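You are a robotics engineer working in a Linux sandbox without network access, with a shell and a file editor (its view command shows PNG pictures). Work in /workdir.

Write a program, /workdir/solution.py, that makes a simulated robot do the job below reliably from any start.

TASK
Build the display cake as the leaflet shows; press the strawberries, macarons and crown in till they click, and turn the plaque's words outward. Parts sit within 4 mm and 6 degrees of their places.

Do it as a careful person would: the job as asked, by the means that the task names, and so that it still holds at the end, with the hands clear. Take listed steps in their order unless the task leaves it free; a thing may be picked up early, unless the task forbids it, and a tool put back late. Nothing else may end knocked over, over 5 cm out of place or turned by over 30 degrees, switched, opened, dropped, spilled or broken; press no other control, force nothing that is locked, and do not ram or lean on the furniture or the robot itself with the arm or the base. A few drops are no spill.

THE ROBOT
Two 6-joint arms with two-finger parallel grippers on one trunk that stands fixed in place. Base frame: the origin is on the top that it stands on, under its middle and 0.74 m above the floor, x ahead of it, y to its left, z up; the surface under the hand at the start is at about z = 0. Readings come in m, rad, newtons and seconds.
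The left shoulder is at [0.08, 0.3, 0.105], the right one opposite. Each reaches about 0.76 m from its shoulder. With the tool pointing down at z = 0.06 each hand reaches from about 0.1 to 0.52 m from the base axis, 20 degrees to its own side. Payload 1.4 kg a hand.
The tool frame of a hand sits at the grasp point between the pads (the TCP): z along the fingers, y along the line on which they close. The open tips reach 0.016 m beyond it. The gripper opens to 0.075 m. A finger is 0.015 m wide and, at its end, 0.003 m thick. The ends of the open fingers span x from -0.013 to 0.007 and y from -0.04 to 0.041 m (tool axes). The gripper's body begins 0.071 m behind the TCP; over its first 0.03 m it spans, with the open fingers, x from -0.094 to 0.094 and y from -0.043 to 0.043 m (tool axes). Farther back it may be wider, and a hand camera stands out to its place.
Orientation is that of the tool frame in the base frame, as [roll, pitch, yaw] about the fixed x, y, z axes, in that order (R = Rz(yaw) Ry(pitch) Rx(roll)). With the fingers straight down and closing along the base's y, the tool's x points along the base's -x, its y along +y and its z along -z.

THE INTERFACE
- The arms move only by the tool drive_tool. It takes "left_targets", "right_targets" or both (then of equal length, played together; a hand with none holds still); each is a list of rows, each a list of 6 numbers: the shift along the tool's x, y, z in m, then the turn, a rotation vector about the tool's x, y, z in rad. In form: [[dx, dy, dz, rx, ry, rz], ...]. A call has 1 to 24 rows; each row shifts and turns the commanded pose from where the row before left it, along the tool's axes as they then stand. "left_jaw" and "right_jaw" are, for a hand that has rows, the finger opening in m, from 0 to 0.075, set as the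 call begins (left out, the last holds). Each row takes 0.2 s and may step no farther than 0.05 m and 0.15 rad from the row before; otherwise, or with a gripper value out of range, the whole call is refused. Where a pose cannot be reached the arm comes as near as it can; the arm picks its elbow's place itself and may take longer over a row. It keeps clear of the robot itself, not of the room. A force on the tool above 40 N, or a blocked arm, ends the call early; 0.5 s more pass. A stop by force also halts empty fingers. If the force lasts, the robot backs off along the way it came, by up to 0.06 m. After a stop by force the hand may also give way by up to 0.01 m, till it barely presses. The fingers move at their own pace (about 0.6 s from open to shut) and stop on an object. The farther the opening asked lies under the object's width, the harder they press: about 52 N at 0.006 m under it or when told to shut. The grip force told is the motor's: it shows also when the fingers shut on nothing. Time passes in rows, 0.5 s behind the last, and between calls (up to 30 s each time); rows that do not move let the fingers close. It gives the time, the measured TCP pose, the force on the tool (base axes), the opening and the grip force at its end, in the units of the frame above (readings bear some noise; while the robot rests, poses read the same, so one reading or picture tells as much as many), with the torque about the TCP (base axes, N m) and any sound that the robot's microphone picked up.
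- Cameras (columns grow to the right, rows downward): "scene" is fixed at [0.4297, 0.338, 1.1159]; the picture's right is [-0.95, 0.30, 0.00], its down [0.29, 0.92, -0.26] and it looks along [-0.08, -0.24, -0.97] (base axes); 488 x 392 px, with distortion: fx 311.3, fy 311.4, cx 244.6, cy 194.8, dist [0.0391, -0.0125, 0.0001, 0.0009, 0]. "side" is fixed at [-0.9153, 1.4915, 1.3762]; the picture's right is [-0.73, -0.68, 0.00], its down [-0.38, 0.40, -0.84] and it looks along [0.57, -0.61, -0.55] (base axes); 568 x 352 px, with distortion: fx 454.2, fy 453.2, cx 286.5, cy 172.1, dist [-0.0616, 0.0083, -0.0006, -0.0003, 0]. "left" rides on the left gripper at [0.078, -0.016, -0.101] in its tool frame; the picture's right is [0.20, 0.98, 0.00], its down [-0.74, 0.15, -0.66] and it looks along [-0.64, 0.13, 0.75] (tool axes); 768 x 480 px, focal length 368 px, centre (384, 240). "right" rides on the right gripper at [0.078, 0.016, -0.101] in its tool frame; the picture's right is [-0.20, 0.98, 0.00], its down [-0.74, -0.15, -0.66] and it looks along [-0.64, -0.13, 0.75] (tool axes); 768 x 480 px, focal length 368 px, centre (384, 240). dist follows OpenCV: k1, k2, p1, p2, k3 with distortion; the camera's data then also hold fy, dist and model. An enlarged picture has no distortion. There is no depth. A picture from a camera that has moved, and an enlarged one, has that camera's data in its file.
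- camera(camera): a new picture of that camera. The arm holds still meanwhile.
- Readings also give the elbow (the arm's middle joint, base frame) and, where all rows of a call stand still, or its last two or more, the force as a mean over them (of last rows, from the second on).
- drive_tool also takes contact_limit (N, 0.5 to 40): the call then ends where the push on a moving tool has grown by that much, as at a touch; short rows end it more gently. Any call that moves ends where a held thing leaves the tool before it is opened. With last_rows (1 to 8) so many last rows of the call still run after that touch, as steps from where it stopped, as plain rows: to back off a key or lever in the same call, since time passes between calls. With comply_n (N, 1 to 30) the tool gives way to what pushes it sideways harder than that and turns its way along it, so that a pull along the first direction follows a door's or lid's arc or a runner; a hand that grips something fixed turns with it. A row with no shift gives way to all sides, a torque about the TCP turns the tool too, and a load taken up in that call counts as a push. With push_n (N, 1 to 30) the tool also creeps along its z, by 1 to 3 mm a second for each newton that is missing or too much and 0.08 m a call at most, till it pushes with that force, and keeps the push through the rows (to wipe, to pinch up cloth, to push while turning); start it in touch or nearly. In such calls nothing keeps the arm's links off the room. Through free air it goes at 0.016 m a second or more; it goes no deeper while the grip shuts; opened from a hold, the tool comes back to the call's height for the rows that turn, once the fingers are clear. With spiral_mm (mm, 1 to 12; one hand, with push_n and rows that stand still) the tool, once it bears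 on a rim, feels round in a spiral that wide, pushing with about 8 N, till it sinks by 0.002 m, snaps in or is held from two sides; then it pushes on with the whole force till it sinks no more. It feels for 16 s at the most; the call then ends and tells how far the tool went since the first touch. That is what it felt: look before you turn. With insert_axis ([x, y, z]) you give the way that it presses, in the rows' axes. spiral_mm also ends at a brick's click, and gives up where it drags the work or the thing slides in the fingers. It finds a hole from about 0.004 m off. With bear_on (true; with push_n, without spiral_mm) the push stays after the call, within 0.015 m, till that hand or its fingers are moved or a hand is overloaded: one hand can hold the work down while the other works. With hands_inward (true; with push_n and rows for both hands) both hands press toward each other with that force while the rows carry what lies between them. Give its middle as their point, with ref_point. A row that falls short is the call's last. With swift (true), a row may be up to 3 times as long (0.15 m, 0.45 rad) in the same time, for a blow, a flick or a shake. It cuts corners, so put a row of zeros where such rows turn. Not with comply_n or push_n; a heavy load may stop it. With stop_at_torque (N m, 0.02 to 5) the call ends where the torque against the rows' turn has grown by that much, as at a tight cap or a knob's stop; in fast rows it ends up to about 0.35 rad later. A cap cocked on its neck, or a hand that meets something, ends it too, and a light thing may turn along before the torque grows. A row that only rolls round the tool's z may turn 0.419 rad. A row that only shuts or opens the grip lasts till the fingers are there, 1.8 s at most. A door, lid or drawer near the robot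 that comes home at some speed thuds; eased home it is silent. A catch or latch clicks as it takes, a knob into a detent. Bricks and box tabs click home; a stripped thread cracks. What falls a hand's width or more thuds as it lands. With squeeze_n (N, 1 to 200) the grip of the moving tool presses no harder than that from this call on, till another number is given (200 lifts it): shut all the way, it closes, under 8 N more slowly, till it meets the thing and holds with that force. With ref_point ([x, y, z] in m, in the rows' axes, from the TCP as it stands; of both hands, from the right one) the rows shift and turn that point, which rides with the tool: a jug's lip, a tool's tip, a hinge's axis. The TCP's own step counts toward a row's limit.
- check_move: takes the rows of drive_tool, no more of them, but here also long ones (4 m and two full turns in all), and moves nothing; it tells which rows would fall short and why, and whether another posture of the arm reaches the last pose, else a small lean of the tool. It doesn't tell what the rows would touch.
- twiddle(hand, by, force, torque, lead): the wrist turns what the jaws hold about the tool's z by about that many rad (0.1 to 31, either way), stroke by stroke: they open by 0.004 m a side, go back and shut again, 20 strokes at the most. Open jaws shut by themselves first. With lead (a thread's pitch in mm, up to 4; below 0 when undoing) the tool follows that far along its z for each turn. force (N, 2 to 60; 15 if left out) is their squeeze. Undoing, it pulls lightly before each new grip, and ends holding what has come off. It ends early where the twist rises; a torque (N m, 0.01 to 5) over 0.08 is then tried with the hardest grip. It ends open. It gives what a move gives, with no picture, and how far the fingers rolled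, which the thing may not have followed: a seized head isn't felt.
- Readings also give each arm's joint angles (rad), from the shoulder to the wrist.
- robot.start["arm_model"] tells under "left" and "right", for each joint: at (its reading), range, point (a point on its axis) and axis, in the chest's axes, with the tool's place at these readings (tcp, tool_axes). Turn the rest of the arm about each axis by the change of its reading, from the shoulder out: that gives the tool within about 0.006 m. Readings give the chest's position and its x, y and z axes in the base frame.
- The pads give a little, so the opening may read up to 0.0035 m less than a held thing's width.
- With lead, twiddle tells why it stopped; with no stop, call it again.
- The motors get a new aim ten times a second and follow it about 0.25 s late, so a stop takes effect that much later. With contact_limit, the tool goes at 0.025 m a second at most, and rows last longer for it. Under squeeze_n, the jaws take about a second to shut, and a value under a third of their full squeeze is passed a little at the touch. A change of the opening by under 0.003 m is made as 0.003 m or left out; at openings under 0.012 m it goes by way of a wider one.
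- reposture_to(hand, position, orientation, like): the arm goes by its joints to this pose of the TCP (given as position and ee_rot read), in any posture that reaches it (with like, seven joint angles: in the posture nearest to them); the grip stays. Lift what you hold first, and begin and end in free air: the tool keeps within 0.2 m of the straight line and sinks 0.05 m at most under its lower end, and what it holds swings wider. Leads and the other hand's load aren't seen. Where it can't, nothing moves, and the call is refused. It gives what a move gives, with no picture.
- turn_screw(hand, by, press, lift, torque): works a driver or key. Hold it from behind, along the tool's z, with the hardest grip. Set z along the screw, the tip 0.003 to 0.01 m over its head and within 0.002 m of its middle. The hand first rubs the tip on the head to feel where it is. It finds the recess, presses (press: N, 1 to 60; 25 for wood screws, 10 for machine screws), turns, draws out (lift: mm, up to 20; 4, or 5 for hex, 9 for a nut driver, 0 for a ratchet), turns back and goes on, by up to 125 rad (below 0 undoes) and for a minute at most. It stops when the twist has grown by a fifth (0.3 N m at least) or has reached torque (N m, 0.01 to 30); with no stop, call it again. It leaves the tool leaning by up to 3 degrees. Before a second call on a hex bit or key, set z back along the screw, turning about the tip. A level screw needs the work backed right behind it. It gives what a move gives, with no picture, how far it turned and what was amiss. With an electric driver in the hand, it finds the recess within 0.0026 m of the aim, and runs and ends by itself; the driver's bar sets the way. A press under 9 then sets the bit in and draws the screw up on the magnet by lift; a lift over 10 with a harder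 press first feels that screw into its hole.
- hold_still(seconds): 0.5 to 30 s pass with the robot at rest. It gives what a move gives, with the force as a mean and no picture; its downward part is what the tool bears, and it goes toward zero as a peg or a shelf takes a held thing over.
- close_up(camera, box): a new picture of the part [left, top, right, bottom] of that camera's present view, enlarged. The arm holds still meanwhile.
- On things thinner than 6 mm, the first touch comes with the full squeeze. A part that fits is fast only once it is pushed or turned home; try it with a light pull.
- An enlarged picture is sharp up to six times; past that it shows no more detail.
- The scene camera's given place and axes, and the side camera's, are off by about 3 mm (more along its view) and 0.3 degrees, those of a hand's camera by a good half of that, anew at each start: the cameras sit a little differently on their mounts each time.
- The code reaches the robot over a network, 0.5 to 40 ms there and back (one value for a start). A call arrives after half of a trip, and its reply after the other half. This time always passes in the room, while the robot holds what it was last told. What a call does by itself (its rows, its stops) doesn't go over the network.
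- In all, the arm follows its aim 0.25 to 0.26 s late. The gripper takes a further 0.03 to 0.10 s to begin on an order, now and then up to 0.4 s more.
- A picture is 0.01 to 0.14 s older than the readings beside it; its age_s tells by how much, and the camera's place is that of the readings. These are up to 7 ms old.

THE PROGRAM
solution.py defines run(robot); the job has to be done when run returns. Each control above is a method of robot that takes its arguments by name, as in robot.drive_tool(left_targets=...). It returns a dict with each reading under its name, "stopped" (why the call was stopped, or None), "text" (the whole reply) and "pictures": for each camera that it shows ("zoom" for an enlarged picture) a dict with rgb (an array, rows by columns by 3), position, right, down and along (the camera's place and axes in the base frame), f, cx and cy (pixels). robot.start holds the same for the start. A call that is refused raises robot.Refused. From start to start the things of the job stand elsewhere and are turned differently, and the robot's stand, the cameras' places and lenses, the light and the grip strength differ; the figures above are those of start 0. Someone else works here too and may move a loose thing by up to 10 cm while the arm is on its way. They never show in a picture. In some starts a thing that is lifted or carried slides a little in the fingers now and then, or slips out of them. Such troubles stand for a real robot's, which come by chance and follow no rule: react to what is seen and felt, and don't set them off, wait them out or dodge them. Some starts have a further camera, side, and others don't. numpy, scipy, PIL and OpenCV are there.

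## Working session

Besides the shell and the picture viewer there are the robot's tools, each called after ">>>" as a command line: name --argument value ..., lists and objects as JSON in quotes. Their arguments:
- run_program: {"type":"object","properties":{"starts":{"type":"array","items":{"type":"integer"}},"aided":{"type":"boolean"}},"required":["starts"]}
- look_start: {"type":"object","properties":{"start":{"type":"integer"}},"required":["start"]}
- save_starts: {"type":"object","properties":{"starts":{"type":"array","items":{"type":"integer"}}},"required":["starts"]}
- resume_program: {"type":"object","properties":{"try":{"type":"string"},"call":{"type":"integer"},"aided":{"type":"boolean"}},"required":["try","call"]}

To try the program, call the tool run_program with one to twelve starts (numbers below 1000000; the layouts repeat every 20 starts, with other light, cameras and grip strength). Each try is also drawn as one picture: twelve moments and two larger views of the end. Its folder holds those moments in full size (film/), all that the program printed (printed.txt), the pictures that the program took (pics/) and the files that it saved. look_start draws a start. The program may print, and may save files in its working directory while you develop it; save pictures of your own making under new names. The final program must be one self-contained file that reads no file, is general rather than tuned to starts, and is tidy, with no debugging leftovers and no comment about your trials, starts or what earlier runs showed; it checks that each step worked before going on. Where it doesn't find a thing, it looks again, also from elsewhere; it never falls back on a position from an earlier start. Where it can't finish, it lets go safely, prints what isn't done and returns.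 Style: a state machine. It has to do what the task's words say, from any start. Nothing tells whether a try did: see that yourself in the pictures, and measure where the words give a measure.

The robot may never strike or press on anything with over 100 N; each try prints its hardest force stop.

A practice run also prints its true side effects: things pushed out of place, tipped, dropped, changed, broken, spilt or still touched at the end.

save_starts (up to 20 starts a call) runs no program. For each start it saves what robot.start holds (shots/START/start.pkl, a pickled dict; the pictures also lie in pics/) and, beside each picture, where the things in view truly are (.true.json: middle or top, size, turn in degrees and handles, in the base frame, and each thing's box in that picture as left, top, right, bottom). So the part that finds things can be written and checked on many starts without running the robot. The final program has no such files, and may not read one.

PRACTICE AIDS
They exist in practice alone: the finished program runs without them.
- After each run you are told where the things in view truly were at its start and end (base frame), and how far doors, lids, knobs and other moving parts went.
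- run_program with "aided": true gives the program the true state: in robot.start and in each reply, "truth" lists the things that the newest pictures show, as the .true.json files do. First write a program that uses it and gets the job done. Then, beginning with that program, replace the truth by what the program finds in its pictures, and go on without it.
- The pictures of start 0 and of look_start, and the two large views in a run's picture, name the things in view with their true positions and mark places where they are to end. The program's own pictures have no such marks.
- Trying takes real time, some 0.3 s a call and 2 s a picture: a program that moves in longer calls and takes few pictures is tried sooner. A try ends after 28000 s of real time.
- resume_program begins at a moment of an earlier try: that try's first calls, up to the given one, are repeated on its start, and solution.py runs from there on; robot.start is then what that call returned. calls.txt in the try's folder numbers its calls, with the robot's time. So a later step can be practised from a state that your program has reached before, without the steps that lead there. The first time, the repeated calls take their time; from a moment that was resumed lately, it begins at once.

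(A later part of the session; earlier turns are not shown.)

```bash
cd /workdir; cat src/d_world.py
```

```text
# ---------------------------------------------------------------- what is known of the table

class Solid:
    """An obstacle: a box with half sizes (x, y, z) or a drum with (radius, half height), round a pose."""

    def __init__(self, pose, half, owner=None):
        self.local, self.half, self.owner = inverse(pose), np.array(half, float), owner
        extent = np.abs(pose[:3, :3]) @ (self.half if len(half) == 3 else self.half[[0, 0, 1]])
        self.low, self.high = pose[:3, 3] - extent, pose[:3, 3] + extent

    def distance(self, points):
        p = apply(self.local, points)
        if len(self.half) == 2:
            p = np.c_[np.hypot(p[:, 0], p[:, 1]), p[:, 2]]
        d = np.abs(p) - self.half
        return np.linalg.norm(np.maximum(d, 0), axis=1) + np.minimum(d.max(1), 0)


def slab(pose, x, y, z, owner=None):
    """A box obstacle from its extent, in millimetres, in a frame."""
    bounds = np.array([x, y, z]) / 1000
    return Solid(pose @ frame(p=bounds.mean(1)), np.ptp(bounds, axis=1) / 2, owner)


def post(pose, at, radius, low, high, owner=None):
    """An upright drum obstacle, in millimetres, in a frame."""
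    return Solid(pose @ frame(p=np.array([at[0], at[1], (low + high) / 2]) / 1000), (radius / 1000, (high - low) / 2000), owner)


def rod(a, b, radius):
    a, b = np.array(a), np.array(b)
    return Solid(axis_frame((a + b) / 2, b - a), (radius, np.linalg.norm(b - a) / 2))


def robot_solids():
    base = np.eye(4)
    solids = [post(base, (0, 0), 58, 0, 50), post(base, (0, 0), 45, 50, 125), rod((0, 0, 0.09), (-0.19, 0, 0.6), 0.035)]
    for y in (300, -300):
        solids += [slab(base, (20, 100), (y - 105, y + 105), (0, 8)), post(base, (60, y), 45, 0, 60)]
    return solids


def station_solids(pose):
    solids = [slab(pose, (-600, 700), (-900, 900), (-300, 0))]
    solids += [slab(pose, (-166, 114), sorted((160 * s, 420 * s)), (0, BOARD_TOP)) for s in (1, -1)]
    solids += [post(pose, at, radius, 0, top) for at, radius, top in BOSSES]
    x, y = PLAQUE_RACK
    return solids + [
        slab(pose, (x - 8, x + 8), (y - 22, y + 22), (0, RACK_TOP)),
        slab(pose @ frame(rot(1, np.radians(29.5)), [0.133, 0, 0]), (0, 200), (95, 525), (-20, 315)),  # leaflet
        slab(pose, (132, 335), (-186, 85), (0, 88)), slab(pose, (118, 335), (-172, 71), (0, 88)),  # carton
        post(pose, (132, -172), 14, 0, 88), post(pose, (132, 71), 14, 0, 88), slab(pose, (145, 320), (-130, 55), (0, 125)),
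        slab(pose, (210, 320), (-450, -205), (0, 45)), slab(pose, (168, 210), (-445, -345), (0, 28), "cloth"),
        slab(pose, (178, 210), (-345, -305), (0, 8), "cloth"),
        slab(pose, (-900, 400), (-1200, -538), (0, 118)), slab(pose, (-250, 400), (-1200, -585), (0, 190)),  # counter
        slab(pose, (60, 400), (-1200, -575), (0, 420)), slab(pose, (335, 700), (-1200, -350), (0, 1000))]  # wall


def cake_solids(pose):
    solids = [slab(pose, (-160, 110), (-120, 120), (0, 8)), post(pose, (0, 0), 100, 0, CAKE_TOP, "cake"),
              slab(pose, (HOLDER_X - 8, HOLDER_X + 8), (-33, 33), (0, HOLDER_TOP), "cake")]
    solids += [post(pose, at, 13, 0, ROSETTE_TOP, "cake") for at in np.vstack([CHOCOLATE_ROSETTES, CREAM_ROSETTES])]
    return solids + [post(pose, at, 10.5, 0, SOCKET_TOP, "cake") for at in GOLD_SOCKETS]


def clearance(centres, radii, solids, enough=0.03):
    """For sets of spheres (..., n, 3): the least gap of each set to the solids, counted up to enough."""
    points = centres.reshape(-1, 3)
    r = np.broadcast_to(radii, centres.shape[:-1]).ravel()
    gaps = np.full(len(points), enough)
    low, high = (points - (r + enough)[:, None]).T.copy(), (points + (r + enough)[:, None]).T.copy()
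    if len(points):
        least, most = low.min(1), high.max(1)
        for solid in solids:
            if np.all(solid.low < most) and np.all(solid.high > least):
                near = np.nonzero((low[2] < solid.high[2]) & (low[1] < solid.high[1]) & (high[1] > solid.low[1])
                                  & (low[0] < solid.high[0]) & (high[0] > solid.low[0]))[0]
                if len(near):
                    gaps[near] = np.minimum(gaps[near], solid.distance(points[near]) - r[near])
    return gaps.reshape(centres.shape[:-1]).min(-1)


def part_solids(kind, pose, owner=None):
    if kind is PLAQUE:
        return [slab(pose, (-3, 3), (-28, 28), (0, 40), owner)]
    solids = [post(pose, (0, 0), *(1000 * d), owner) for d in kind.drums]
    if kind is TIER:
        solids += [post(pose, at, 9, TIER_TOP, PINK_TOP, owner) for at in PINK_ROSETTES]
    return solids


class Part:
    """A part on the table, in a hand (holder) or in its seat on the cake (seat)."""

    def __init__(self, kind, pose):
        self.kind, self.pose, self.seat, self.holder = kind, pose, None, None
        self.failures, self.words_known = 0, kind is not PLAQUE

    @property
    def middle(self):
        return apply(self.pose, self.kind.shape.centre)

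    @property
    def loose(self):
        return self.seat is None and self.holder is None


class Seat:
    """A place on the cake, the part that is in it, and whether that has clicked home."""

    def __init__(self, kind, x, y, z):
        self.kind, self.local = kind, frame(p=np.array([x, y, z]) / 1000)
        self.part, self.clicked, self.tried, self.given_up = None, False, False, False

    @property
    def done(self):
        return self.part is not None and (self.clicked or not self.kind.clicks)


class World:
    """The station, the cake with its seats, and the parts, in the base frame."""

    def __init__(self):
        self.station, self.cake, self.parts = None, None, []
        self.seats = [Seat(*entry) for entry in SEATS]

    def move_cake(self, pose):
        """The cake stands level on the table, under this pose; what is seated goes with it."""
        self.cake = frame(rot(2, yaw_of(pose)), pose[:3, 3] * [1, 1, 0])
        for part in self.parts:
            if part.seat is not None:
                part.pose = self.cake @ part.seat.local

    def fill(self, seat, part):
        seat.part, part.seat, part.pose = part, seat, self.cake @ seat.local

    def forget(self, part):
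        """A part isn't where it was thought to be, nor is what it carried."""
        for other in [other for other in self.parts if part.kind is TIER and other.seat and other.kind in (CROWN, CANDLE)]:
            self.forget(other)
        if part.seat is not None:
            part.seat.part, part.seat.clicked = None, False
        self.parts.remove(part)

    def ground(self):
        return [(STATION, self.station)]

    def bodies(self, without=None):
        parts = [(part.kind.shape, part.pose) for part in self.parts if part is not without and not part.holder]
        return [(CAKE, self.cake), (RACKS, self.station)] + parts

    def solids(self, without=()):
        solids = robot_solids() + station_solids(self.station) + cake_solids(self.cake)
        solids += [solid for part in self.parts if not part.holder for solid in part_solids(part.kind, part.pose, part)]
        return [solid for solid in solids if not any(solid.owner is w or solid.owner == w for w in without)]

    def levels(self, points):
        """The height of the flat top under each point; NaN off the table and where the fixed things stand."""
        x, y = (1000 * apply(inverse(self.station), points)[..., k] for k in (0, 1))
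        u, v = (1000 * apply(inverse(self.cake), points)[..., k] for k in (0, 1))
        level = np.where((np.abs(x + 26) < 140) & (np.abs(np.abs(y) - 290) < 130), BOARD_TOP, 0.0)
        level = np.where((np.abs(u + 25) < 135) & (np.abs(v) < 120), 8.0, level)
        level = np.where(np.hypot(u, v) < 100, CAKE_TOP, level)
        outside = (np.abs(y) > 525) | (points[..., 0] < 0.0) | (x > np.where(y > -190, 135, 330))
        return np.where(outside, np.nan, level) / 1000

    def rack_poses(self, kind):
        places = {CANDLE: CANDLE_BOSSES, PLAQUE: [PLAQUE_RACK]}.get(kind, [])
        return [self.station @ frame(p=np.array([x, y, BOARD_TOP]) / 1000) for x, y in places]

    def find_in_racks(self, views):
        """Add the thin parts, which show little from above, wherever no view speaks against one in its rack."""
        for part in [Part(kind, pose) for kind in KINDS for pose in self.rack_poses(kind)]:
            if not any(self.contradicts(view, part, 0.6) for view in views):
                self.parts.append(part)

    def find_parts(self, view, kind):
        """Look through a view for parts of a kind that aren't known yet, in the seats tried and loose, and add them."""
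        for seat in self.seats:
            if seat.kind is kind and seat.tried and seat.part is None and self.missing(kind):
                if self.in_seat(view, seat):
                    self.parts.append(Part(kind, None))
                    self.fill(seat, self.parts[-1])
        if self.missing(kind):
            votes = Evidence(view, self.ground(), self.bodies()).of(kind.colour).copy()
            for _ in range(8):
                sighting = self.next_sighting(view, kind, votes) if self.missing(kind) else None
                if sighting is None:
                    break
                if sighting.distinct:
                    self.parts.append(Part(kind, sighting.pose))

    def in_seat(self, view, seat):
        """Whether a view shows a part upright in a seat."""
        kind, pose = seat.kind, self.cake @ seat.local
        sighting = recognise(view, kind, [pose], self.ground(), self.bodies(seat.part), (0.002,) * 3 + (0.04,) * 3, False, pose)
        off = difference(sighting.pose, pose) if sighting else np.ones(6)
        return np.linalg.norm(off[:3]) < 0.005 and np.linalg.norm(off[3:5]) < 0.12

    def contradicts(self, view, part, strength=0.3):
        """Whether a view shows that a part isn't where it is thought to be."""
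        kind, bodies = part.kind, self.bodies(part)
        if view.depth(part.middle) < 0.05 or view.hidden(around(part.middle, kind.shape.radius / 2), bodies).mean() > 0.4:
            return False
        window = view.window(part.middle, 1.25 * kind.shape.radius + 0.004, 90)
        votes, area = Evidence(window, self.ground(), bodies).colours(kind, part.pose, 3)
        return votes.max() < -strength * area

    def missing(self, kind):
        return kind.count - sum(part.kind is kind for part in self.parts)

    def resting_near(self, view, kind, pixel):
        """The coarse poses at rest of a part whose middle shows at a pixel."""
        poses = resting_poses(kind, np.zeros(3), 0.0, kind.rests)
        centres = np.array([apply(pose, kind.shape.centre) for pose in poses])
        found = [pose for pose in self.rack_poses(kind)
                 if np.linalg.norm(np.cross(view.rays(pixel), apply(pose, kind.shape.centre) - view.eye)) < 0.02]
        for level in (0.0, BOARD_TOP / 1000, CAKE_TOP / 1000):
            places = np.array([view.on_level(pixel, level + centre[2]) for centre in centres])
            fits = np.abs(self.levels(places[:, None] + ring(0.008, 6)) - level) < 0.003
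            found += [shifted(pose, place - centre) for pose, place, centre, ok in zip(poses, places, centres, fits.any(1)) if ok]
        return found

    def grounded(self, view, kind, pose):
        """A part's pose, drawn along the line of sight out of a top that it would be sunk into."""
        points, ray = apply(pose, kind.shape.points), view.eye - pose[:3, 3]
        sunk = np.percentile(np.nan_to_num(self.levels(points)) - points[:, 2], 97)
        return shifted(pose, ray * sunk / ray[2]) if 0.004 < sunk < 0.012 else pose

    def next_sighting(self, view, kind, votes):
        """Examine the largest patch of the kind's colour in the votes, and strike it out of them."""
        rows, columns = np.nonzero(votes > 0.3)
        places = view.on_level(np.c_[columns, rows], 0.025)
        keep = np.isfinite(self.levels(places)) | (np.linalg.norm(places - self.cake[:3, 3], axis=1) < 0.14)
        if kind is CANDLE:
            keep &= apply(inverse(self.station), places)[:, 0] < 0.14
        rows, columns = rows[keep], columns[keep]
        if not len(rows):
            return None
        scale = view.f / np.median(view.depth(places[keep]))
        mask = np.zeros(votes.shape, np.float32)
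        mask[rows, columns] = 1
        density = cv2.GaussianBlur(mask, (0, 0), 0.45 * kind.shape.radius * scale)
        pixel = np.array(np.unravel_index(density.argmax(), density.shape)[::-1])
        near = np.hypot(columns - pixel[0], rows - pixel[1]) < 0.8 * kind.shape.radius * scale
        if near.sum() < 15e-6 * scale ** 2:
            return None
        votes[rows[near], columns[near]] = 0
        poses = self.resting_near(view, kind, pixel)
        spread = resting(kind, 0.33 * kind.shape.radius)
        sighting = recognise(view, kind, poses, self.ground(), self.bodies(), spread) if poses else Sighting()
        if sighting.distinct:
            sighting.pose = self.grounded(view, kind, sighting.pose)
            votes[cv2.dilate(np.uint8(view.paint([(kind.shape, sighting.pose)]) != UNKNOWN), np.ones((5, 5))) > 0] = 0
        return sighting


def resting(kind, shift=0.007):
    """How far a part that rests on the table may lie from a coarse guess."""
    return (shift, shift) + ((0.0005, 0.005, 0.005, 0.2) if kind in (TIER, PLAQUE) else (0.002, 0.15, 0.15, 0.2))
```

```bash
cd /workdir; cat src/f_planning.py
```

```text
# ---------------------------------------------------------------- planning

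JOINT_COST = np.array([0.45, 0.45, 0.4, 0.28, 0.2, 0.14])
LINKS = sum(len(spheres) for spheres in LINK_SPHERES)
# The controller keeps the hands, as it reads them, about a margin away from these cores of the arms' bases.
KEEP_OUT = [solid for y in (300, -300) for solid in (slab(np.eye(4), (46, 74), (y - 86, y + 86), (0, 53)),
                                                     post(np.eye(4), (60, y), 41, 84, 119))]
KEEP_OUT_MARGIN = 0.017


def sphere_gaps(centres, radii, other_centres, other_radii):
    """For sets of spheres (..., n, 3): the least gap of each set to one other set."""
    points = centres.reshape(-1, 3)
    r = np.broadcast_to(radii, centres.shape[:-1]).ravel()
    reach = (other_radii.max() + 0.04 + r)[:, None]
    near = np.nonzero(np.all((points > other_centres.min(0) - reach) & (points < other_centres.max(0) + reach), 1))[0]
    gaps = np.full(len(points), 0.04)
    for batch in np.array_split(near, len(near) // 20000 + 1):
        if len(batch):
            gaps[batch] = (cdist(points[batch], other_centres) - other_radii).min(1) - r[batch]
    return gaps.reshape(centres.shape[:-1]).min(-1)


def aside(hand, yaw=1.4):
    """A posture in which an arm leaves the table to the other one."""
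    return np.array([yaw * SIDE[hand], -0.3, 1.6, 0.9, 0, 0])


def padded(centres, radii, extra):
    """An arm's spheres, with those of its links enlarged."""
    return centres, radii + extra * (np.arange(len(radii)) >= len(radii) - LINKS)


class Space:
    """The free space of one arm, with a given opening and load, among solids.

    The other arm counts as it stands if it is given, else as standing aside.
    """

    def __init__(self, arm, solids, opening, load=None, other=None):
        self.arm, self.solids, self.opening, self.load = arm, solids, opening, load
        hand = OTHER[arm.hand]
        spheres = other.spheres(other.q, other.width, other.load()) if other else arm_spheres(hand, aside(hand), FULL_OPENING)
        self.other = padded(*spheres, 0.015)

    def gaps(self, q, enough=0.03):
        """The clearance at joint vectors; negative too where they are out of reach. The links keep 1 cm more."""
        q = np.asarray(q)
        gaps, valid = np.full(q.shape[:-1], -1.0), self.arm.room(q) > 0
        if valid.any():
            centres, radii = padded(*self.arm.spheres(q[valid], self.opening, self.load), 0.01)
            shoulder = np.broadcast_to(arm_base(self.arm.hand), (len(centres), 1, 3))
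            trunk = np.concatenate([centres[:, -LINKS:3 - LINKS], shoulder], 1)
            own = np.linalg.norm(centres[:, :-LINKS, None] - trunk[:, None], axis=-1) - radii[:-LINKS, None] - 0.052
            hand = hand_spheres(self.arm.hand, self.opening)
            as_read = apply(forward(self.arm.hand, q[valid] - self.arm.errors[:6]), hand[:, :3])
            gap = np.min([clearance(centres, radii, self.solids, enough), own.min((1, 2)),
                          clearance(as_read, hand[:, 3] + KEEP_OUT_MARGIN, KEEP_OUT, enough)], 0)
            gaps[valid] = np.minimum(gap, sphere_gaps(centres, radii, *self.other))
        return gaps

    def route(self, start, goal, margin=0.018):
        """Corners of a joint path that keeps a margin, except near ends that don't; None where none is found."""
        ends = np.array([start, goal])
        end_gaps, end_points = np.minimum(self.gaps(ends, margin + 0.01), margin), self.arm.tool_at(ends)[:, :3, 3]
        end_room = np.minimum(self.arm.room(ends), 0.02)

        def free(q):
            away = np.linalg.norm(self.arm.tool_at(q)[:, None, :3, 3] - end_points, axis=-1)
            needed = np.minimum((end_gaps - 0.002 + 0.2 * away).min(1), margin)
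            return (self.gaps(q, margin + 0.01) >= needed) & (self.arm.room(q) >= end_room.min() - 0.005)

        def passable(a, b):
            return free(np.linspace(a, b, int(np.abs((b - a) * JOINT_COST).sum() / 0.018) + 3)[1:-1]).all()

        if passable(start, goal):
            return [goal]
        rng = np.random.default_rng(0)
        raised = np.concatenate([self.arm.joints(shifted(self.arm.tool_at(ends), UP * z)) for z in (0.03, 0.06, 0.1, 0.15)])
        for count in (150, 500):
            along = start + rng.choice([0, 0, 0.3, 0.5, 0.7, 1, 1], (count, 1)) * (goal - start)
            scatter = rng.normal(size=(count, 6)) * rng.uniform(0.02, 0.16, (count, 1)) / JOINT_COST
            nodes = np.vstack([raised[np.isfinite(raised).all(1)], along + scatter - [0, 0.1, 0.1, 0, 0, 0]])
            nodes = np.vstack([ends, nodes[free(nodes)]])
            lengths, checked = cdist(nodes * JOINT_COST, nodes * JOINT_COST) ** 1.15 + 0.05, set()
            lengths[0, 1] = lengths[1, 0] = 0
            for _ in range(count):
                before = dijkstra(lengths, indices=1, return_predecessors=True)[1]
                if before[0] < 0:
                    break
                chain = [0]
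                while chain[-1] != 1:
                    chain.append(before[chain[-1]])
                for i, j in zip(chain, chain[1:]):
                    if (i, j) not in checked and not passable(nodes[i], nodes[j]):
                        lengths[i, j] = lengths[j, i] = 0
                        break
                    checked.add((i, j))
                else:
                    return list(nodes[chain[1:]])
        return None


def viewpoints(arm, point, distances, count=3000):
    """Joint vectors, within reach, from which the hand's camera sees a point just above the fingertips."""
    rng = np.random.default_rng(1)
    R = rot(2, rng.uniform(0, 2 * np.pi, count)) @ rot(1, rng.uniform(2.1, 3.1, count)) @ rot(2, rng.uniform(0, 2 * np.pi, count))
    cameras = frame(R @ rot(0, -0.3), point - R[:, :, 2] * rng.uniform(*distances, (count, 1)))
    q = arm.joints(cameras @ inverse(arm.mount))
    return q[arm.room(q) > 0.15]


FINGERTIP, HOVER, STANDOFF = 0.0155, 0.045, 0.05
JAW_SLACK, TIGHT_SLACK, WIDE_SLACK = 0.013, 0.007, 0.02
SKEWS = (-0.7, -0.35, 0.35, 0.7)
HANDOVER_COST, REGRIP_COST = 3.5, 18.0
# How awkward it is to place a part at each hold angle, in degrees. At -40 the camera looks along its axis.
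AWKWARDNESS = ((-180, 40), (-105, 12), (-70, 8), (-40, 8), (-15, 4), (0, 1), (12, 0), (30, 0), (50, 1), (70, 3.5), (95, 9), (180, 40))


def hold_angle(hold):
    """The angle from the fingers to a held part's foot; positive where the foot points to the camera's side."""
    return np.arctan2(-hold[..., 0, 2], -hold[..., 2, 2])


def flipped(kind, pose):
    return pose @ frame(rot(0, np.pi), [0, 0, kind.low + kind.high])


def alike(kind, pose, count=36):
    """The poses, over turns about its axis, that leave a part the same."""
    count = {TIER: 4, PLAQUE: 1}.get(kind, count)
    return pose @ frame(rot(2, 2 * np.pi * np.arange(count) / count))


def nearest_tool(kind, pose, hold, tool):
    """Of the tool poses that give a hold on a part at a pose, the one that is turned least from a given one."""
    tools = alike(kind, pose, 720) @ inverse(hold)
    return tools[np.argmax(np.einsum("nij,ij->n", tools[:, :3, :3], tool[:3, :3]))]


class Holds:
    """Ways to hold a part: its poses in the tool's frame, the widths of the grip, their firmness, their ease for placing."""

    def __init__(self, kind, poses, widths, firmness):
        self.kind, self.poses, self.widths, self.firmness = kind, np.array(poses), np.array(widths), np.array(firmness)
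        angles = np.degrees(hold_angle(self.poses))
        self.ease = -np.interp(np.abs(angles) + 12 if kind is TIER else angles, *zip(*AWKWARDNESS))

    def tools(self, pose):
        """Tool poses (hold, turn) for a part at a pose."""
        return alike(self.kind, pose)[None] @ inverse(self.poses)[:, None]


@functools.cache
def all_holds(kind):
    """The holds in which nothing but the pads meets the part."""
    found, solids = [], part_solids(kind, np.eye(4))
    depths = ((0.004, -2.5), (0.0065, -1.0), (0.011, 0.0)) if kind in (PILLAR, CANDLE, PLAQUE) else ((0.0065, -1.0), (0.011, 0.0))
    for (z, width, spin), (depth, firmness) in itertools.product(kind.grips, depths):
        spheres = hand_spheres("left", width + 0.002)
        for angle in np.radians(np.arange(-180, 180, 10)):
            R = rot(1, angle + np.pi) @ rot(2, spin)
            pose = frame(R, [0.0015 - 0.4 * depth, 0, FINGERTIP - depth] - R[:, 2] * z)
            if clearance(apply(inverse(pose), spheres[:, :3]), spheres[:, 3], solids) > -0.0003:
                found.append((pose, width, firmness - 4 * (width > 0.05)))
    return Holds(kind, *zip(*found))


def held(arm):
    """The hold that an arm has now; for a reversible part, either way up."""
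    kind = arm.part.kind
    poses = [arm.hold] + [flipped(kind, arm.hold)] * kind.reversible
    return Holds(kind, poses, [arm.width + 0.002] * len(poses), [0.0] * len(poses))


def gap_merit(gaps):
    return -np.interp(gaps, [-0.004, 0, 0.002, 0.004, 0.007, 0.012], [40, 12, 6, 2.5, 0.8, 0])


def room_merit(room):
    return -np.interp(room, [0, 0.1, 0.3], [4, 1, 0])


def rate_descents(arm, holds, tools, solids, wanted=True, least=0.0015, slack=JAW_SLACK):
    """The merit of coming straight down to each tool pose with the jaws a little open; -inf where it can't be done."""
    merits = np.full(tools.shape[:2], -np.inf)
    q = arm.joints(np.stack([shifted(tools, UP * z) for z in (0, 0.008, 0.02, HOVER)]))
    room, reach = arm.room(q).min(0), np.linalg.norm((tools[..., :3, 3] - arm_base(arm.hand))[..., :2], axis=-1)
    posture = room_merit(room) - 1.5 * (1 + tools[..., 2, 2]) - 10 * np.maximum(reach - 0.45, 0) - arm.wariness(q[0])
    for width in np.unique(holds.widths):
        chosen = (room > 0.04) & ((holds.widths == width) & wanted)[:, None]
        space, gaps = Space(arm, solids, width + slack), np.where(chosen, 0.012, -1.0)
        for step, spare in zip(q, (0, 0.0005, 0.001, 0.003)):
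            chosen = gaps > least
            gaps[chosen] = np.minimum(gaps[chosen], space.gaps(step[chosen], 0.015) - spare)
        chosen = gaps > least
        merits[chosen] = (gap_merit(gaps) + posture)[chosen]
    return merits


class Plan:
    """A tool pose for an arm, with the hold that it gives on a part and the merit of going there."""

    def __init__(self, merit=-np.inf, arm=None, tool=None, hold=None, width=None, slack=JAW_SLACK, **details):
        self.merit, self.arm, self.tool, self.hold, self.width, self.slack = merit, arm, tool, hold, width, slack
        self.__dict__.update(details)

    def __bool__(self):
        return bool(np.isfinite(self.merit))


def best_of(plans):
    return max(plans, key=lambda plan: plan.merit, default=Plan())


def descent(arm, pose, solids, least=0.0015):
    """The best way for an arm to lower what it holds to a pose."""
    holds = held(arm)
    tools = holds.tools(pose)
    merits = rate_descents(arm, holds, tools, solids, least=least)
    merits -= np.nan_to_num(np.linalg.norm((arm.joints(tools) - arm.q) * JOINT_COST, axis=-1)) - holds.ease[:, None]
    i, k = np.unravel_index(merits.argmax(), merits.shape)
    return Plan(merits[i, k], arm, tools[i, k], holds.poses[i], holds.widths[i])


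def meetings(giver, kind, poses, width, merits):
    """Plans for the other hand to pinch a part that lies at one of the poses; their tools are in the giver's frame.

    merits tell what each of the kind's holds is worth to that hand.
    """
    holds, plans = all_holds(kind), []
    for i, pose in itertools.product(np.argsort(-merits)[:30], poses):
        if merits[i] > best_of(plans).merit - 3:
            tools = alike(kind, pose, 24) @ inverse(holds.poses[i])
            gaps = np.full(len(tools), 0.04)
            for back, retreat in ((0, None), (0, 0.0), (0.012, None), (0.03, None), (0, 0.015), (0, 0.035)):
                giving = hand_spheres(giver, width + (-0.002 if retreat is None else JAW_SLACK))
                taking = hand_spheres(OTHER[giver], holds.widths[i] + (JAW_SLACK if retreat is None else 0))
                gaps = np.minimum(gaps, sphere_gaps(apply(tools @ frame(p=-back * UP), taking[:, :3]), taking[:, 3],
                                                    giving[:, :3] - (retreat or 0) * UP, giving[:, 3]))
                tools, gaps = tools[gaps > 0.002], gaps[gaps > 0.002]
            plans += [Plan(merits[i] + gap_merit(gap - 0.0015), None, tool, holds.poses[i], holds.widths[i]) for tool, gap in zip(tools, gaps)]
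    return plans


class Prospects:
    """What each hold of a kind is worth to each arm on the way to a seat.

    A part goes there directly, by way of the other hand, or after being set down and gripped anew.
    Handovers count as hoped for until best() needs to know.
    """

    def __init__(self, kind, direct):
        self.kind, self.direct, self.hoped, self.known = kind, direct, {}, set()
        for hand, merits in direct.items():
            passed = -REGRIP_COST if kind is TIER else direct[OTHER[hand]].max() - HANDOVER_COST
            self.hoped[hand] = np.maximum(merits, max(passed, -REGRIP_COST))

    def best(self, hand, merits):
        """The hold whose prospect and given merit add up to the most, and that sum."""
        holds, hoped, direct = all_holds(self.kind), self.hoped[hand], self.direct[hand]
        while True:
            i = np.argmax(hoped + merits)
            if (hand, i) in self.known or hoped[i] <= max(direct[i], -REGRIP_COST) or not np.isfinite(merits[i]):
                return i, hoped[i] + merits[i]
            poses = [holds.poses[i]] + [flipped(self.kind, holds.poses[i])] * self.kind.reversible
            meeting = best_of(meetings(hand, self.kind, poses, holds.widths[i], self.direct[OTHER[hand]] + holds.firmness))
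            hoped[i] = max(direct[i], meeting.merit - HANDOVER_COST, -REGRIP_COST)
            self.known.add((hand, i))


class Planner:
    """Chooses how to pick, hand over, place, press and set down."""

    def __init__(self, body, world):
        self.body, self.world = body, world

    def placing_merits(self, arm, kind, seats):
        """For each hold of a kind, the merit of the best way to place it in one of the seats."""
        holds, solids = all_holds(kind), self.world.solids()
        rated = [rate_descents(arm, holds, holds.tools(self.world.cake @ seat.local), solids, holds.ease > -12) for seat in seats]
        return holds.ease + np.max(rated, (0, 2))

    def prospects(self, kind, seats):
        return Prospects(kind, {hand: self.placing_merits(arm, kind, seats) for hand, arm in self.body.arms.items()})

    def pick(self, part, arm, prospects, tight=False, turn_cost=0.0):
        """The best way for an arm to pick a part up.

        Where it is tight, the jaws may open less and brush what is near, or come askew and turn the part as they shut.
        """
        kind, plans, holds = part.kind, [], all_holds(part.kind)
        ways = [(0.0, JAW_SLACK, 0.0)]
        if tight:
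            ways += [(0.0, TIGHT_SLACK, 2.0)] + [(skew, WIDE_SLACK, 6 * abs(skew)) for skew in SKEWS if not kind.period]
        for (skew, slack, cost), pose in itertools.product(ways, [part.pose] + [flipped(kind, part.pose)] * kind.reversible):
            solids = self.world.solids([part] * (not skew) + ["cloth"] * tight)
            tools = holds.tools(frame(rot(2, skew), part.middle - rot(2, skew) @ part.middle) @ pose)
            merits = rate_descents(arm, holds, tools, solids, least=-0.003 if tight else 0.0015, slack=slack) + holds.firmness[:, None]
            merits -= turn_cost * np.sqrt(np.maximum(3 - np.einsum("...ij,ij", tools[..., :3, :3], arm.tool[:3, :3]), 0))
            i, merit = prospects.best(arm.hand, merits.max(1))
            plans.append(Plan(merit - cost - 3 * part.failures, arm, tools[i, merits[i].argmax()], holds.poses[i], holds.widths[i],
                              slack, part=part, tight=tight))
        return best_of(plans)

    def place(self, arm, seats, least=0.0015):
        """The best way to one of the seats, counting how hard each order of filling them makes the later ones."""
        solids = self.world.solids()

        @functools.cache
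        def onward(filled):
            taken = [solid for seat in filled for solid in part_solids(seat.kind, self.world.cake @ seat.local)]
            options = []
            for seat in seats:
                if seat not in filled:
                    plan = descent(arm, self.world.cake @ seat.local, solids + taken, least)
                    plan.seat = seat
                    options.append(((max(plan.merit, -25) if filled else plan.merit) + 0.9 * onward(filled | {seat})[0], plan))
            return max(options, key=lambda option: option[0], default=(0.0, None))

        return onward(frozenset())[1]

    def free_spots(self, arm, radius):
        """Level spots on an arm's side of the table, far from other things and from each other."""
        world = self.world
        grid = np.stack(np.meshgrid(np.arange(-0.2, 0.1, 0.02), SIDE[arm.hand] * np.arange(0.17, 0.47, 0.02), 0.0), -1)
        spots = apply(world.station, grid.reshape(-1, 3))
        levels = world.levels(spots[:, None] + ring(radius + 0.01, 8))
        reach = np.linalg.norm((spots - arm_base(arm.hand))[:, :2], axis=1)
        spots = (spots + levels[:, :1] * UP)[(np.ptp(levels, axis=1) < 0.001) & (reach > 0.16) & (reach < 0.42)]
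        things = [solid for solid in world.solids() if solid.high[2] > 0.015]
        gaps, chosen = clearance(spots[:, None] + 0.015 * UP, np.array([radius]), things, 0.06), []
        for spot, gap in zip(spots[np.argsort(-gaps)], np.sort(-gaps)):
            if gap < 0 and all(np.linalg.norm(spot - other) > 0.05 for other in chosen):
                chosen.append(spot)
        return chosen[:4]

    def set_down(self, arm, prospects):
        """A way to lay what an arm holds where it can be gripped better, or at least safely; pose is where it will rest."""
        kind, plans = arm.part.kind, []
        rests = [tilt for tilt in kind.rests if tilt > 1 or kind not in (PILLAR, CANDLE, PLAQUE)]
        as_held = [abs(hold_angle(arm.hold))]
        for tilts, lift in ((rests, 0.0), (rests, 0.008), (as_held, 0.002), (as_held, 0.012)):
            for spot in self.free_spots(arm, kind.shape.radius):
                for pose in resting_poses(kind, spot, spot[2], tilts)[::2]:
                    plan = descent(arm, shifted(pose, UP * lift), self.world.solids())
                    if plan:
                        again = best_of(self.pick(Part(kind, pose), other, prospects) for other in self.body.arms.values())
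                        plan.merit, plan.pose = plan.merit + 2 * max(again.merit, -30), pose
                        plans.append(plan)
                if len(plans) > 4:
                    break
            if plans:
                break
        return best_of(plans)

    def meetings(self, giver, seats):
        """The meetings for what an arm holds, best first; the taker's camera should see the part as it comes."""
        taker, kind = self.body.other(giver), giver.part.kind
        merits = self.placing_merits(taker, kind, seats) + all_holds(kind).firmness
        plans = sorted(meetings(giver.hand, kind, held(giver).poses, giver.width + 0.002, merits), key=lambda plan: -plan.merit)[:40]
        points = apply(giver.hold, kind.shape.points[::len(kind.shape.points) // 40 + 1])
        for plan in plans:
            eye = (plan.tool @ frame(p=-STANDOFF * UP) @ taker.mount)[:3, 3]
            plan.merit -= 5 * screened(eye, points, hand_bodies(np.eye(4), giver.width)).mean()
        return sorted(plans, key=lambda plan: -plan.merit)

    def handover(self, giver, seats):
        """A way to pass a part to the other hand; stand is the giver's joint vector for it."""
        taker, solids, plans = self.body.other(giver), self.world.solids(), []
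        rng = np.random.default_rng(2)
        places = rng.uniform((0.2, -0.12, 0.15), (0.42, 0.12, 0.32), (12000, 3))
        tools = frame(Rotation.from_quat(rng.normal(size=(len(places), 4))).as_matrix(), places)
        stands = giver.joints(np.stack([tools, tools @ frame(p=-STANDOFF * UP)]))
        room = giver.room(stands).min(0)
        tools, stands, room = tools[room > 0.15], stands[:, room > 0.15], room[room > 0.15]
        for meeting in self.meetings(giver, seats)[:10]:
            q = taker.joints(np.stack([tools @ meeting.tool, tools @ meeting.tool @ frame(p=-STANDOFF * UP)]))
            least = np.minimum(room, taker.room(q).min(0))
            merits = np.where(least > 0.15, 2 * room_merit(least / 1.5) - 8 * (tools[:, 2, 3] - 0.15), -np.inf)
            merits -= np.linalg.norm((stands[0] - giver.q) * JOINT_COST, axis=1) + taker.wariness(q[0])
            for i in np.argsort(-merits)[:25]:
                if not np.isfinite(merits[i]):
                    break
                giving, taking = (padded(*arm.spheres(at[0, i], FULL_OPENING), 0.015) for arm, at in ((giver, stands), (taker, q)))
                apart = min(sphere_gaps(a[0][-LINKS:], a[1][-LINKS:], *b) for a, b in ((giving, taking), (taking, giving)))
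                free = min(Space(arm, solids, FULL_OPENING).gaps(at).min() for arm, at in ((giver, stands[:, i]), (taker, q[:, i])))
                if apart > 0.012 and free > 0.025:
                    plans.append(Plan(meeting.merit + merits[i], taker, tools[i] @ meeting.tool, meeting.hold, meeting.width,
                                      stand=stands[0, i]))
                    break
        return best_of(plans)

    def press(self, arm, seat):
        """A way to press a seated part down with the shut fingertips; point is where they touch it, in the tool's frame."""
        top = apply(self.world.cake @ seat.local, [0, 0, seat.kind.high if seat.kind is not CROWN else 0.012])
        yaw, tilt, roll = (a.ravel() for a in np.meshgrid(np.arange(24) * np.pi / 12, np.arange(0, 1.2, 0.1), np.arange(12) * np.pi / 6))
        R = rot(2, yaw) @ rot(1, np.pi - tilt) @ rot(2, roll)
        points = np.c_[0.001 - 0.0045 * np.clip(R[:, 2, 0] / 0.15, -1, 1), -0.002 * np.clip(R[:, 2, 1] / 0.15, -1, 1),
                       np.full(len(R), FINGERTIP)]
        tools = frame(R, top - np.einsum("nij,nj->ni", R, points))
        q = arm.joints(np.stack([tools, shifted(tools, UP * 0.025)]))
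        lean = 28 * leaning(arm.hand, np.nan_to_num(q[0]), points.mean(0))
        room = np.minimum(arm.room(q).min(0), arm.room(q[0] + lean) + 0.05)
        gaps = np.full(len(R), -1.0)
        gaps[room > -0.2] = Space(arm, self.world.solids([seat.part]), 0.0).gaps(q[:, room > -0.2]).min(0)
        merits = gap_merit(gaps / 1.5) + room_merit(room) + 20 * np.minimum(room, 0) - 2 * tilt - 10 * np.abs(lean[:, 3:]).max(1)
        merits = np.where(gaps > 0.003, merits - np.linalg.norm((q[0] - arm.q) * JOINT_COST, axis=1) - arm.wariness(q[0]), -np.inf)
        i = merits.argmax()
        return Plan(merits[i], arm, tools[i], point=points[i])
```

```bash
cd /workdir; cat src/e_arms.py
```

```text
# ---------------------------------------------------------------- the arms

FULL_OPENING, MOST_ROWS = 0.075, 24
MOST_LEAN = 0.45  # rad; a command farther beyond its joint counts as a blocked arm
COMPLIANCE = np.array([0, 0.8, 1.6, 5.0, 21.0, 15.0]) / 1000  # rad per N m, between a motor and its link
BACKLASH = np.array([2.4, 0.5, 0.2, 0.4, 0.5, 1.5]) / 1000
FRICTION = np.array([5.0, 12.0, 10.0, 8.3, 6.5, 6.3]) / 1000  # rad by which a moving joint trails its command
CREEP = np.array([3.0, 1.0, 2.0, 2.3, 2.5, 2.0]) / 1000  # rad that a joint turns while its friction builds up
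STIFFNESS = np.array([80.0, 80, 80, 10, 10, 10])  # N m per rad by which a command lies beyond its joint
LINK_MASSES = ((0, (0, 0, 0.13), 1.2, 1), (1, (0.12, 0, 0.05), 1.0, 2), (2, (0.04, 0, 0.03), 0.45, 3),
               (3, (-0.04, 0, -0.12), 0.9, 5))  # link, centre, kg, last joint that carries it
ERROR_SPREAD = np.array([30, 10, 10, 60, 45, 45] + [15, 12, 4] + [12, 12] + [2, 2, 2, 3, 3, 3]) / 1000


class Trouble(Exception):
    """A step that didn't work."""


class Barred(Trouble):
    """A move that the arm's controller wouldn't make."""


def downward_torques(frames, point):
    """The torques of the joints that match one newton pressing down at a point."""
    upper, fore, wrist, tool = frames
    centre = apply(wrist, [WRIST_LINK, 0, 0])
    axes = np.stack([0 * centre, upper[..., :3, 1], fore[..., :3, 1], wrist[..., :3, 1], wrist[..., :3, 2], tool[..., :3, 2]], -2)
    pivots = np.stack([centre, upper[..., :3, 3], fore[..., :3, 3], wrist[..., :3, 3], centre, centre], -2)
    return np.sum(axes * np.cross(point[..., None, :] - pivots, -UP), -1)


def gravity_torques(hand, q):
    frames = link_frames(hand, q)
    return sum(9.81 * mass * downward_torques(frames, apply(frames[link], middle)) * (np.arange(6) <= last)
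               for link, middle, mass, last in LINK_MASSES)


def leaning(hand, q, point):
    """How far the commands must lie beyond the joints for each newton that a point of the tool presses down with."""
    frames = link_frames(hand, q)
    return downward_torques(frames, (frames[3] @ np.r_[point, 1])[..., :3]) / STIFFNESS


def lead_after(lead, step):
    """How far the commands lead the motors once these have made a step."""
    full = FRICTION * np.sign(step)
    return full + (lead - full) * np.exp(-np.abs(step) / CREEP)


def rows_between(poses):
    steps = inverse(poses[:-1]) @ poses[1:]
    return np.c_[steps[:, :3, 3], rotvec(steps[:, :3, :3])].round(10)


class Arm:
    """One arm: its readings, the errors of those readings, and what it holds.

    errors: six joint offsets, a shift and a tilt of the base, and a shift and a turn of the camera on its mount.
    Joint vectors are those of the links (reading plus error) unless they are named read or command.
    The command lies beyond the reading by a lead, against friction, and by a sag; doubt tells how ill it is known.
    aim is where the command would take the links in free air; while touching, moves begin from there.
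    retreat is the pose to which the tool can go straight back while it is among things.
    setbacks are the joint vectors of plans that went wrong.
    """

    def __init__(self, hand, start):
        self.hand = hand
        self.forget_errors()
        self.read_mount = inverse(read_tool(start, hand)) @ camera_pose(start["pictures"][hand])
        self.read = self.command = read_joints(start, hand)
        self.lead, self.sag, self.heading, self.doubt = np.zeros(6), np.zeros(6), np.zeros(6), 0.0
        self.width, self.force, self.setbacks = FULL_OPENING, np.zeros(3), []
        self.white, self.part, self.hold, self.touching, self.retreat = None, None, None, False, None
        self.update(start)
        self.aim = self.q

    def forget_errors(self):
        self.errors, self.base, self.sightings, self.calibrated = np.zeros(17), np.eye(4), [], False

    def update(self, reply):
        angles, from_pose = read_joints(reply, self.hand), joints_for(self.hand, read_tool(reply, self.hand))
        self.read = 0.7 * angles + 0.3 * from_pose if np.all(np.abs(from_pose - angles) < 0.01) else angles
        self.width, self.force = reply[self.hand + "_grip_width"], np.array(reply[self.hand + "_force"])

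    def bent(self, read, heading):
        return read + COMPLIANCE * gravity_torques(self.hand, read) - BACKLASH * heading

    @property
    def q(self):
        return self.bent(self.read, self.heading) + self.errors[:6]

    @property
    def origin(self):
        return self.aim if self.touching else self.q

    @property
    def tool(self):
        return self.tool_at(self.q)

    @property
    def mount(self):
        return nudged(self.read_mount, self.errors[11:])

    @property
    def camera(self):
        return self.tool @ self.mount

    def tool_at(self, q):
        return self.base @ forward(self.hand, q)

    def joints(self, tool):
        return joints_for(self.hand, inverse(self.base) @ tool)

    def room(self, q):
        """How far (rad) joint vectors are from the limits, and from bringing the wrist over the base's axis."""
        wrist = apply(link_frames(self.hand, np.nan_to_num(q))[2], [WRIST_LINK, 0, 0]) - arm_base(self.hand)
        radius = wrist[..., 0] * np.cos(q[..., 0]) + wrist[..., 1] * np.sin(q[..., 0])
        return np.fmin(joint_room(q - self.errors[:6]), 4 * (radius - 0.04))

    def spheres(self, q, opening, load=None):
        centres, radii = arm_spheres(self.hand, q, opening, load)
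        return apply(self.base, centres), radii

    def load(self):
        return None if self.part is None else part_spheres(self.part.kind, self.hold)

    def sight(self, view, fit, pose):
        """Note that a thing whose pose is known was fitted in a view of this hand's camera."""
        spread = 4 * np.linalg.inv(fit.information + np.eye(6)) + np.diag([0.0005] * 3 + [0.002] * 3) ** 2
        weights = np.linalg.cholesky(np.linalg.inv(spread)).T
        self.sightings.append((self.bent(self.read, self.heading), inverse(view.pose) @ fit.pose, pose, weights))

    def calibrate(self):
        """Fit the errors to the sightings. Returns how far off each of them stays, in deviations."""
        bent = np.array([sighting[0] for sighting in self.sightings])

        def residuals(errors):
            self.errors, self.base = errors, frame(turn([errors[9], errors[10], 0]), errors[6:9])
            cameras = self.tool_at(bent + errors[:6]) @ self.mount
            misses = [weights @ difference(camera @ seen, pose) for camera, (_, seen, pose, weights) in zip(cameras, self.sightings)]
            return np.concatenate(misses + [errors / ERROR_SPREAD])

        best = least_squares(residuals, self.errors, loss="soft_l1", f_scale=2.0, x_scale=ERROR_SPREAD).x
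        return np.sqrt(np.mean(residuals(best)[:-len(best)].reshape(-1, 6) ** 2, 1))

    def wariness(self, q):
        """How much speaks against joint vectors for being like those that went wrong."""
        squares = [np.sum((np.nan_to_num(q) - setback) ** 2, -1) for setback in self.setbacks]
        return sum(3 * np.exp(-square / 0.2) + 3 * np.exp(-square / 0.01) for square in squares)

    def targets(self, commands):
        return {self.hand + "_targets": rows_between(forward(self.hand, commands)).tolist()}

    def halt(self):
        """A move has ended early, which leaves the command about where the joints are."""
        self.command, self.lead, self.aim, self.doubt = self.read, np.zeros(6), self.q, 0.8

    def commands(self, path):
        """The commanded joints, from the present one on, that take the links along a path; and the motors' steps."""
        last, headings = self.origin, [self.heading]
        for goal in path:
            moves = np.abs(goal - last) > BACKLASH
            headings.append(np.where(moves, np.sign(goal - last), headings[-1]))
            last = np.where(moves, goal, last)
        path = np.vstack([self.origin, path])
        motors = 2 * path - self.bent(path, np.array(headings))
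        steps = np.diff(motors, axis=0)
        wanted = motors + list(itertools.accumulate(steps, lead_after, initial=self.lead))
        return self.command + wanted - wanted[0], steps

    def arrive(self, before, steps):
        """The motors were sent through steps from a reading. In free air, learn from where they got to."""
        if not self.touching:
            steps = steps + (self.read - before - steps.sum(0)) / len(steps)
        for step in steps:
            self.heading, self.lead = np.clip(self.heading + step / BACKLASH, -1, 1), lead_after(self.lead, step)
        if not self.touching:
            surprise = self.command - self.read - self.sag - self.lead
            self.command, surprise = self.command - self.doubt * surprise, (1 - self.doubt) * surprise
            self.sag, self.lead, self.doubt = self.sag + 0.35 * surprise, self.lead + 0.65 * surprise, 0.6 * self.doubt


def part_spheres(kind, pose):
    """Spheres (x, y, z, radius) that fill a part, carried by a pose."""
    if kind is PLAQUE:
        spheres = [(0, y, z, 0.0035) for y in np.linspace(-0.025, 0.025, 6) for z in (0.003, 0.02, 0.037)]
    else:
        spheres = []
        for radius, low, high in kind.drums:
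            r = min(radius, (high - low) / 2)
            for z in np.linspace(low + r, high - r, int(np.ceil((high - low) / (1.6 * r)))):
                count = int(np.clip(3 * (radius - r) / r, 6, 16))
                spheres += [(*p, r) for p in (ring(radius - r, count, z=z) if radius > r + 0.001 else [(0, 0, z)])]
    spheres = np.array(spheres)
    return np.c_[apply(pose, spheres[:, :3]), spheres[:, 3]]


class Body:
    """The robot: moves both arms and takes pictures."""

    def __init__(self, robot):
        self.robot = robot
        self.arms = {hand: Arm(hand, robot.start) for hand in HANDS}
        self.reply, self.clicks = robot.start, 0

    def other(self, arm):
        return self.arms[OTHER[arm.hand]]

    def note(self, reply):
        self.reply = self.listen(reply)
        for arm in self.arms.values():
            arm.update(reply)
        return reply

    def listen(self, reply):
        sounds = reply["text"].partition("heard:")[2].partition("\n")[0]
        self.clicks += "snap" in sounds or "click" in sounds
        return reply

    def drive(self, arm, commands, jaw=None):
        """Send an arm's command through joint vectors that begin with the present one. Returns why it ended early, or None."""
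        arguments = arm.targets(commands)
        if jaw is not None and (jaw == 0 or abs(jaw - arm.width) > 0.002):
            arguments[arm.hand + "_jaw"] = float(np.clip(jaw, 0, FULL_OPENING))
        reply = self.note(self.robot.drive_tool(**arguments))
        arm.command = commands[-1]
        stopped = reply["stopped"] or ("the arm can't go there" if "out of reach" in reply["text"] else None)
        if stopped:
            arm.halt()
        return stopped

    def follow(self, arm, path, jaw=None):
        """Move an arm along a path of joint vectors, one row for each."""
        for first in range(0, len(path), MOST_ROWS):
            chunk, before = path[first:first + MOST_ROWS], arm.read
            commands, steps = arm.commands(chunk)
            if "short by" in self.listen(self.robot.check_move(**arm.targets(commands)))["text"]:
                raise Barred(f"the {arm.hand} arm may not go there")
            stopped = self.drive(arm, commands, None if first else jaw)
            if stopped:
                raise Trouble(f"the {arm.hand} arm was stopped: {stopped}")
            arm.aim = chunk[-1]
            arm.arrive(before, steps)

    def bear_down(self, arm, point, forces):
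        """Press straight down at a point of the tool with growing forces, till something clicks, then ease off.

        Returns the least height that the tool came to.
        """
        rest, lean, clicks, deepest = arm.command, leaning(arm.hand, arm.q, point), self.clicks, arm.tool[2, 3]
        most = min(MOST_LEAN / np.abs(lean).max(), *np.where(lean > 0, JOINT_HIGH - rest, rest - JOINT_LOW) / (np.abs(lean) + 1e-9))
        for force in sorted({min(force, most) for force in forces}) + [0.0]:
            if self.clicks > clicks and force:
                continue
            goal = rest + force * lean
            stopped = self.drive(arm, np.linspace(arm.command, goal, int(np.abs(goal - arm.command).max() / 0.04) + 3))
            deepest = min(deepest, arm.tool[2, 3])
            if stopped:
                break
        return deepest

    def rows(self, arm, corners, step):
        """Joint vectors along straight joint moves through the corners, eased at each, at most step (m) apart."""
        rows, start = [], arm.origin
        for corner in corners:
            fine = rows_between(arm.tool_at(np.linspace(start, corner, 21)))
            length = 20 * max(np.linalg.norm(fine[:, :3], axis=1).max(), np.linalg.norm(fine[:, 3:], axis=1).max() / 3)
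            strides = np.ones(1)
            while length * strides.max() / strides.sum() > step:
                ramp = np.arange(1, len(strides) + 2)
                strides = np.minimum(np.minimum(ramp, 0.8 * ramp[::-1]), 2.4)
            rows += list(start + np.outer(np.cumsum(strides) / strides.sum(), corner - start))
            start = corner
        return np.array(rows)

    def travel(self, arm, corners, jaw=None):
        """Move an arm through free air along a list of corners."""
        self.follow(arm, self.rows(arm, corners, 0.038), jaw)

    def straight_path(self, arm, goal, step):
        """Joint vectors that take a tool straight to a pose, gently at the end, and which of them it can reach."""
        start = arm.tool_at(arm.origin)
        change = difference(goal, start)
        count = int(max(np.linalg.norm(change[:3]), np.linalg.norm(change[3:]) / 6) / step) + 1
        shares = np.r_[np.arange(1, count) / count, 1 - 0.25 / count, 1] if count > 1 else [1.0]
        path = arm.joints(np.array([nudged(start, change * share) for share in shares]))
        return path, np.logical_and.accumulate(arm.room(path) > -0.03)

    def line(self, arm, goal, step=0.012, jaw=None):
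        path, reachable = self.straight_path(arm, goal, step)
        if not reachable.all():
            raise Barred("a straight move is out of reach")
        self.follow(arm, path, jaw)

    def settle(self, arm, goal, tolerance=0.001, tries=2, point=(0, 0, 0), weights=(1, 1, 1)):
        """Nudge a tool till a point of it is where a pose would have it. Small misses are left to the wrist alone."""
        with contextlib.suppress(Barred):
            for _ in range(tries):
                miss = (apply(goal, point) - apply(arm.tool, point)) * weights
                if np.linalg.norm(miss) > 0.003:
                    self.line(arm, goal, 0.006)
                elif np.linalg.norm(miss) > tolerance:
                    turns = 0.01 * np.eye(6)[3:5]
                    effects = np.array([apply(tool, point) - apply(arm.tool, point) for tool in arm.tool_at(arm.q + turns)]) * weights
                    self.follow(arm, [arm.q + np.linalg.solve(effects @ effects.T + 2e-7 * np.eye(2), effects @ miss) @ turns])

    def touch(self, arm):
        """From here on the tool may bear on something, so moves count from its aim, not from where it is."""
        arm.touching, arm.aim = True, arm.q

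    def withdraw(self, arm):
        """Draw a tool straight back towards its retreat, if it has one."""
        retreat, arm.retreat = arm.retreat, None
        try:
            if retreat is not None:
                path, reachable = self.straight_path(arm, retreat, 0.012)
                if reachable.any():
                    self.follow(arm, path[reachable])
        finally:
            arm.touching = False

    def grip(self, arm, opening):
        """Set the jaws while the arm holds still."""
        self.drive(arm, np.array([arm.command] * 2), opening)

    def picture(self, camera, pose=None, points=None):
        """A new picture; with the camera's pose and some points, an enlarged one that shows these points."""
        if points is None:
            return self.listen(self.robot.camera(camera=camera))["pictures"][camera]
        whole = self.robot.start["pictures"][camera]
        size = np.array(whole["rgb"].shape[1::-1])
        local = apply(inverse(pose), points)
        pixels = local[:, :2] / np.maximum(local[:, 2:], 0.02) * whole["f"] + [whole["cx"], whole["cy"]]
        low, high = np.clip(pixels.min(0), 0, size), np.clip(pixels.max(0), 0, size)
        half = size / 2 * np.clip(((high - low) / size).max(), 1 / 6, 0.98)
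        middle = np.clip((low + high) / 2, half, size - half)
        box = [int(k) for k in np.r_[middle - half, middle + half]]
        return self.listen(self.robot.close_up(camera=camera, box=box))["pictures"]["zoom"]

    def hand_view(self, arm, points=None):
        picture = self.picture(arm.hand, arm.camera, points)
        pose = arm.camera @ inverse(arm.read_mount) @ inverse(forward(arm.hand, arm.read)) @ camera_pose(picture)
        return View(picture, pose, arm.white, hand_bodies(arm.tool, arm.width))
```

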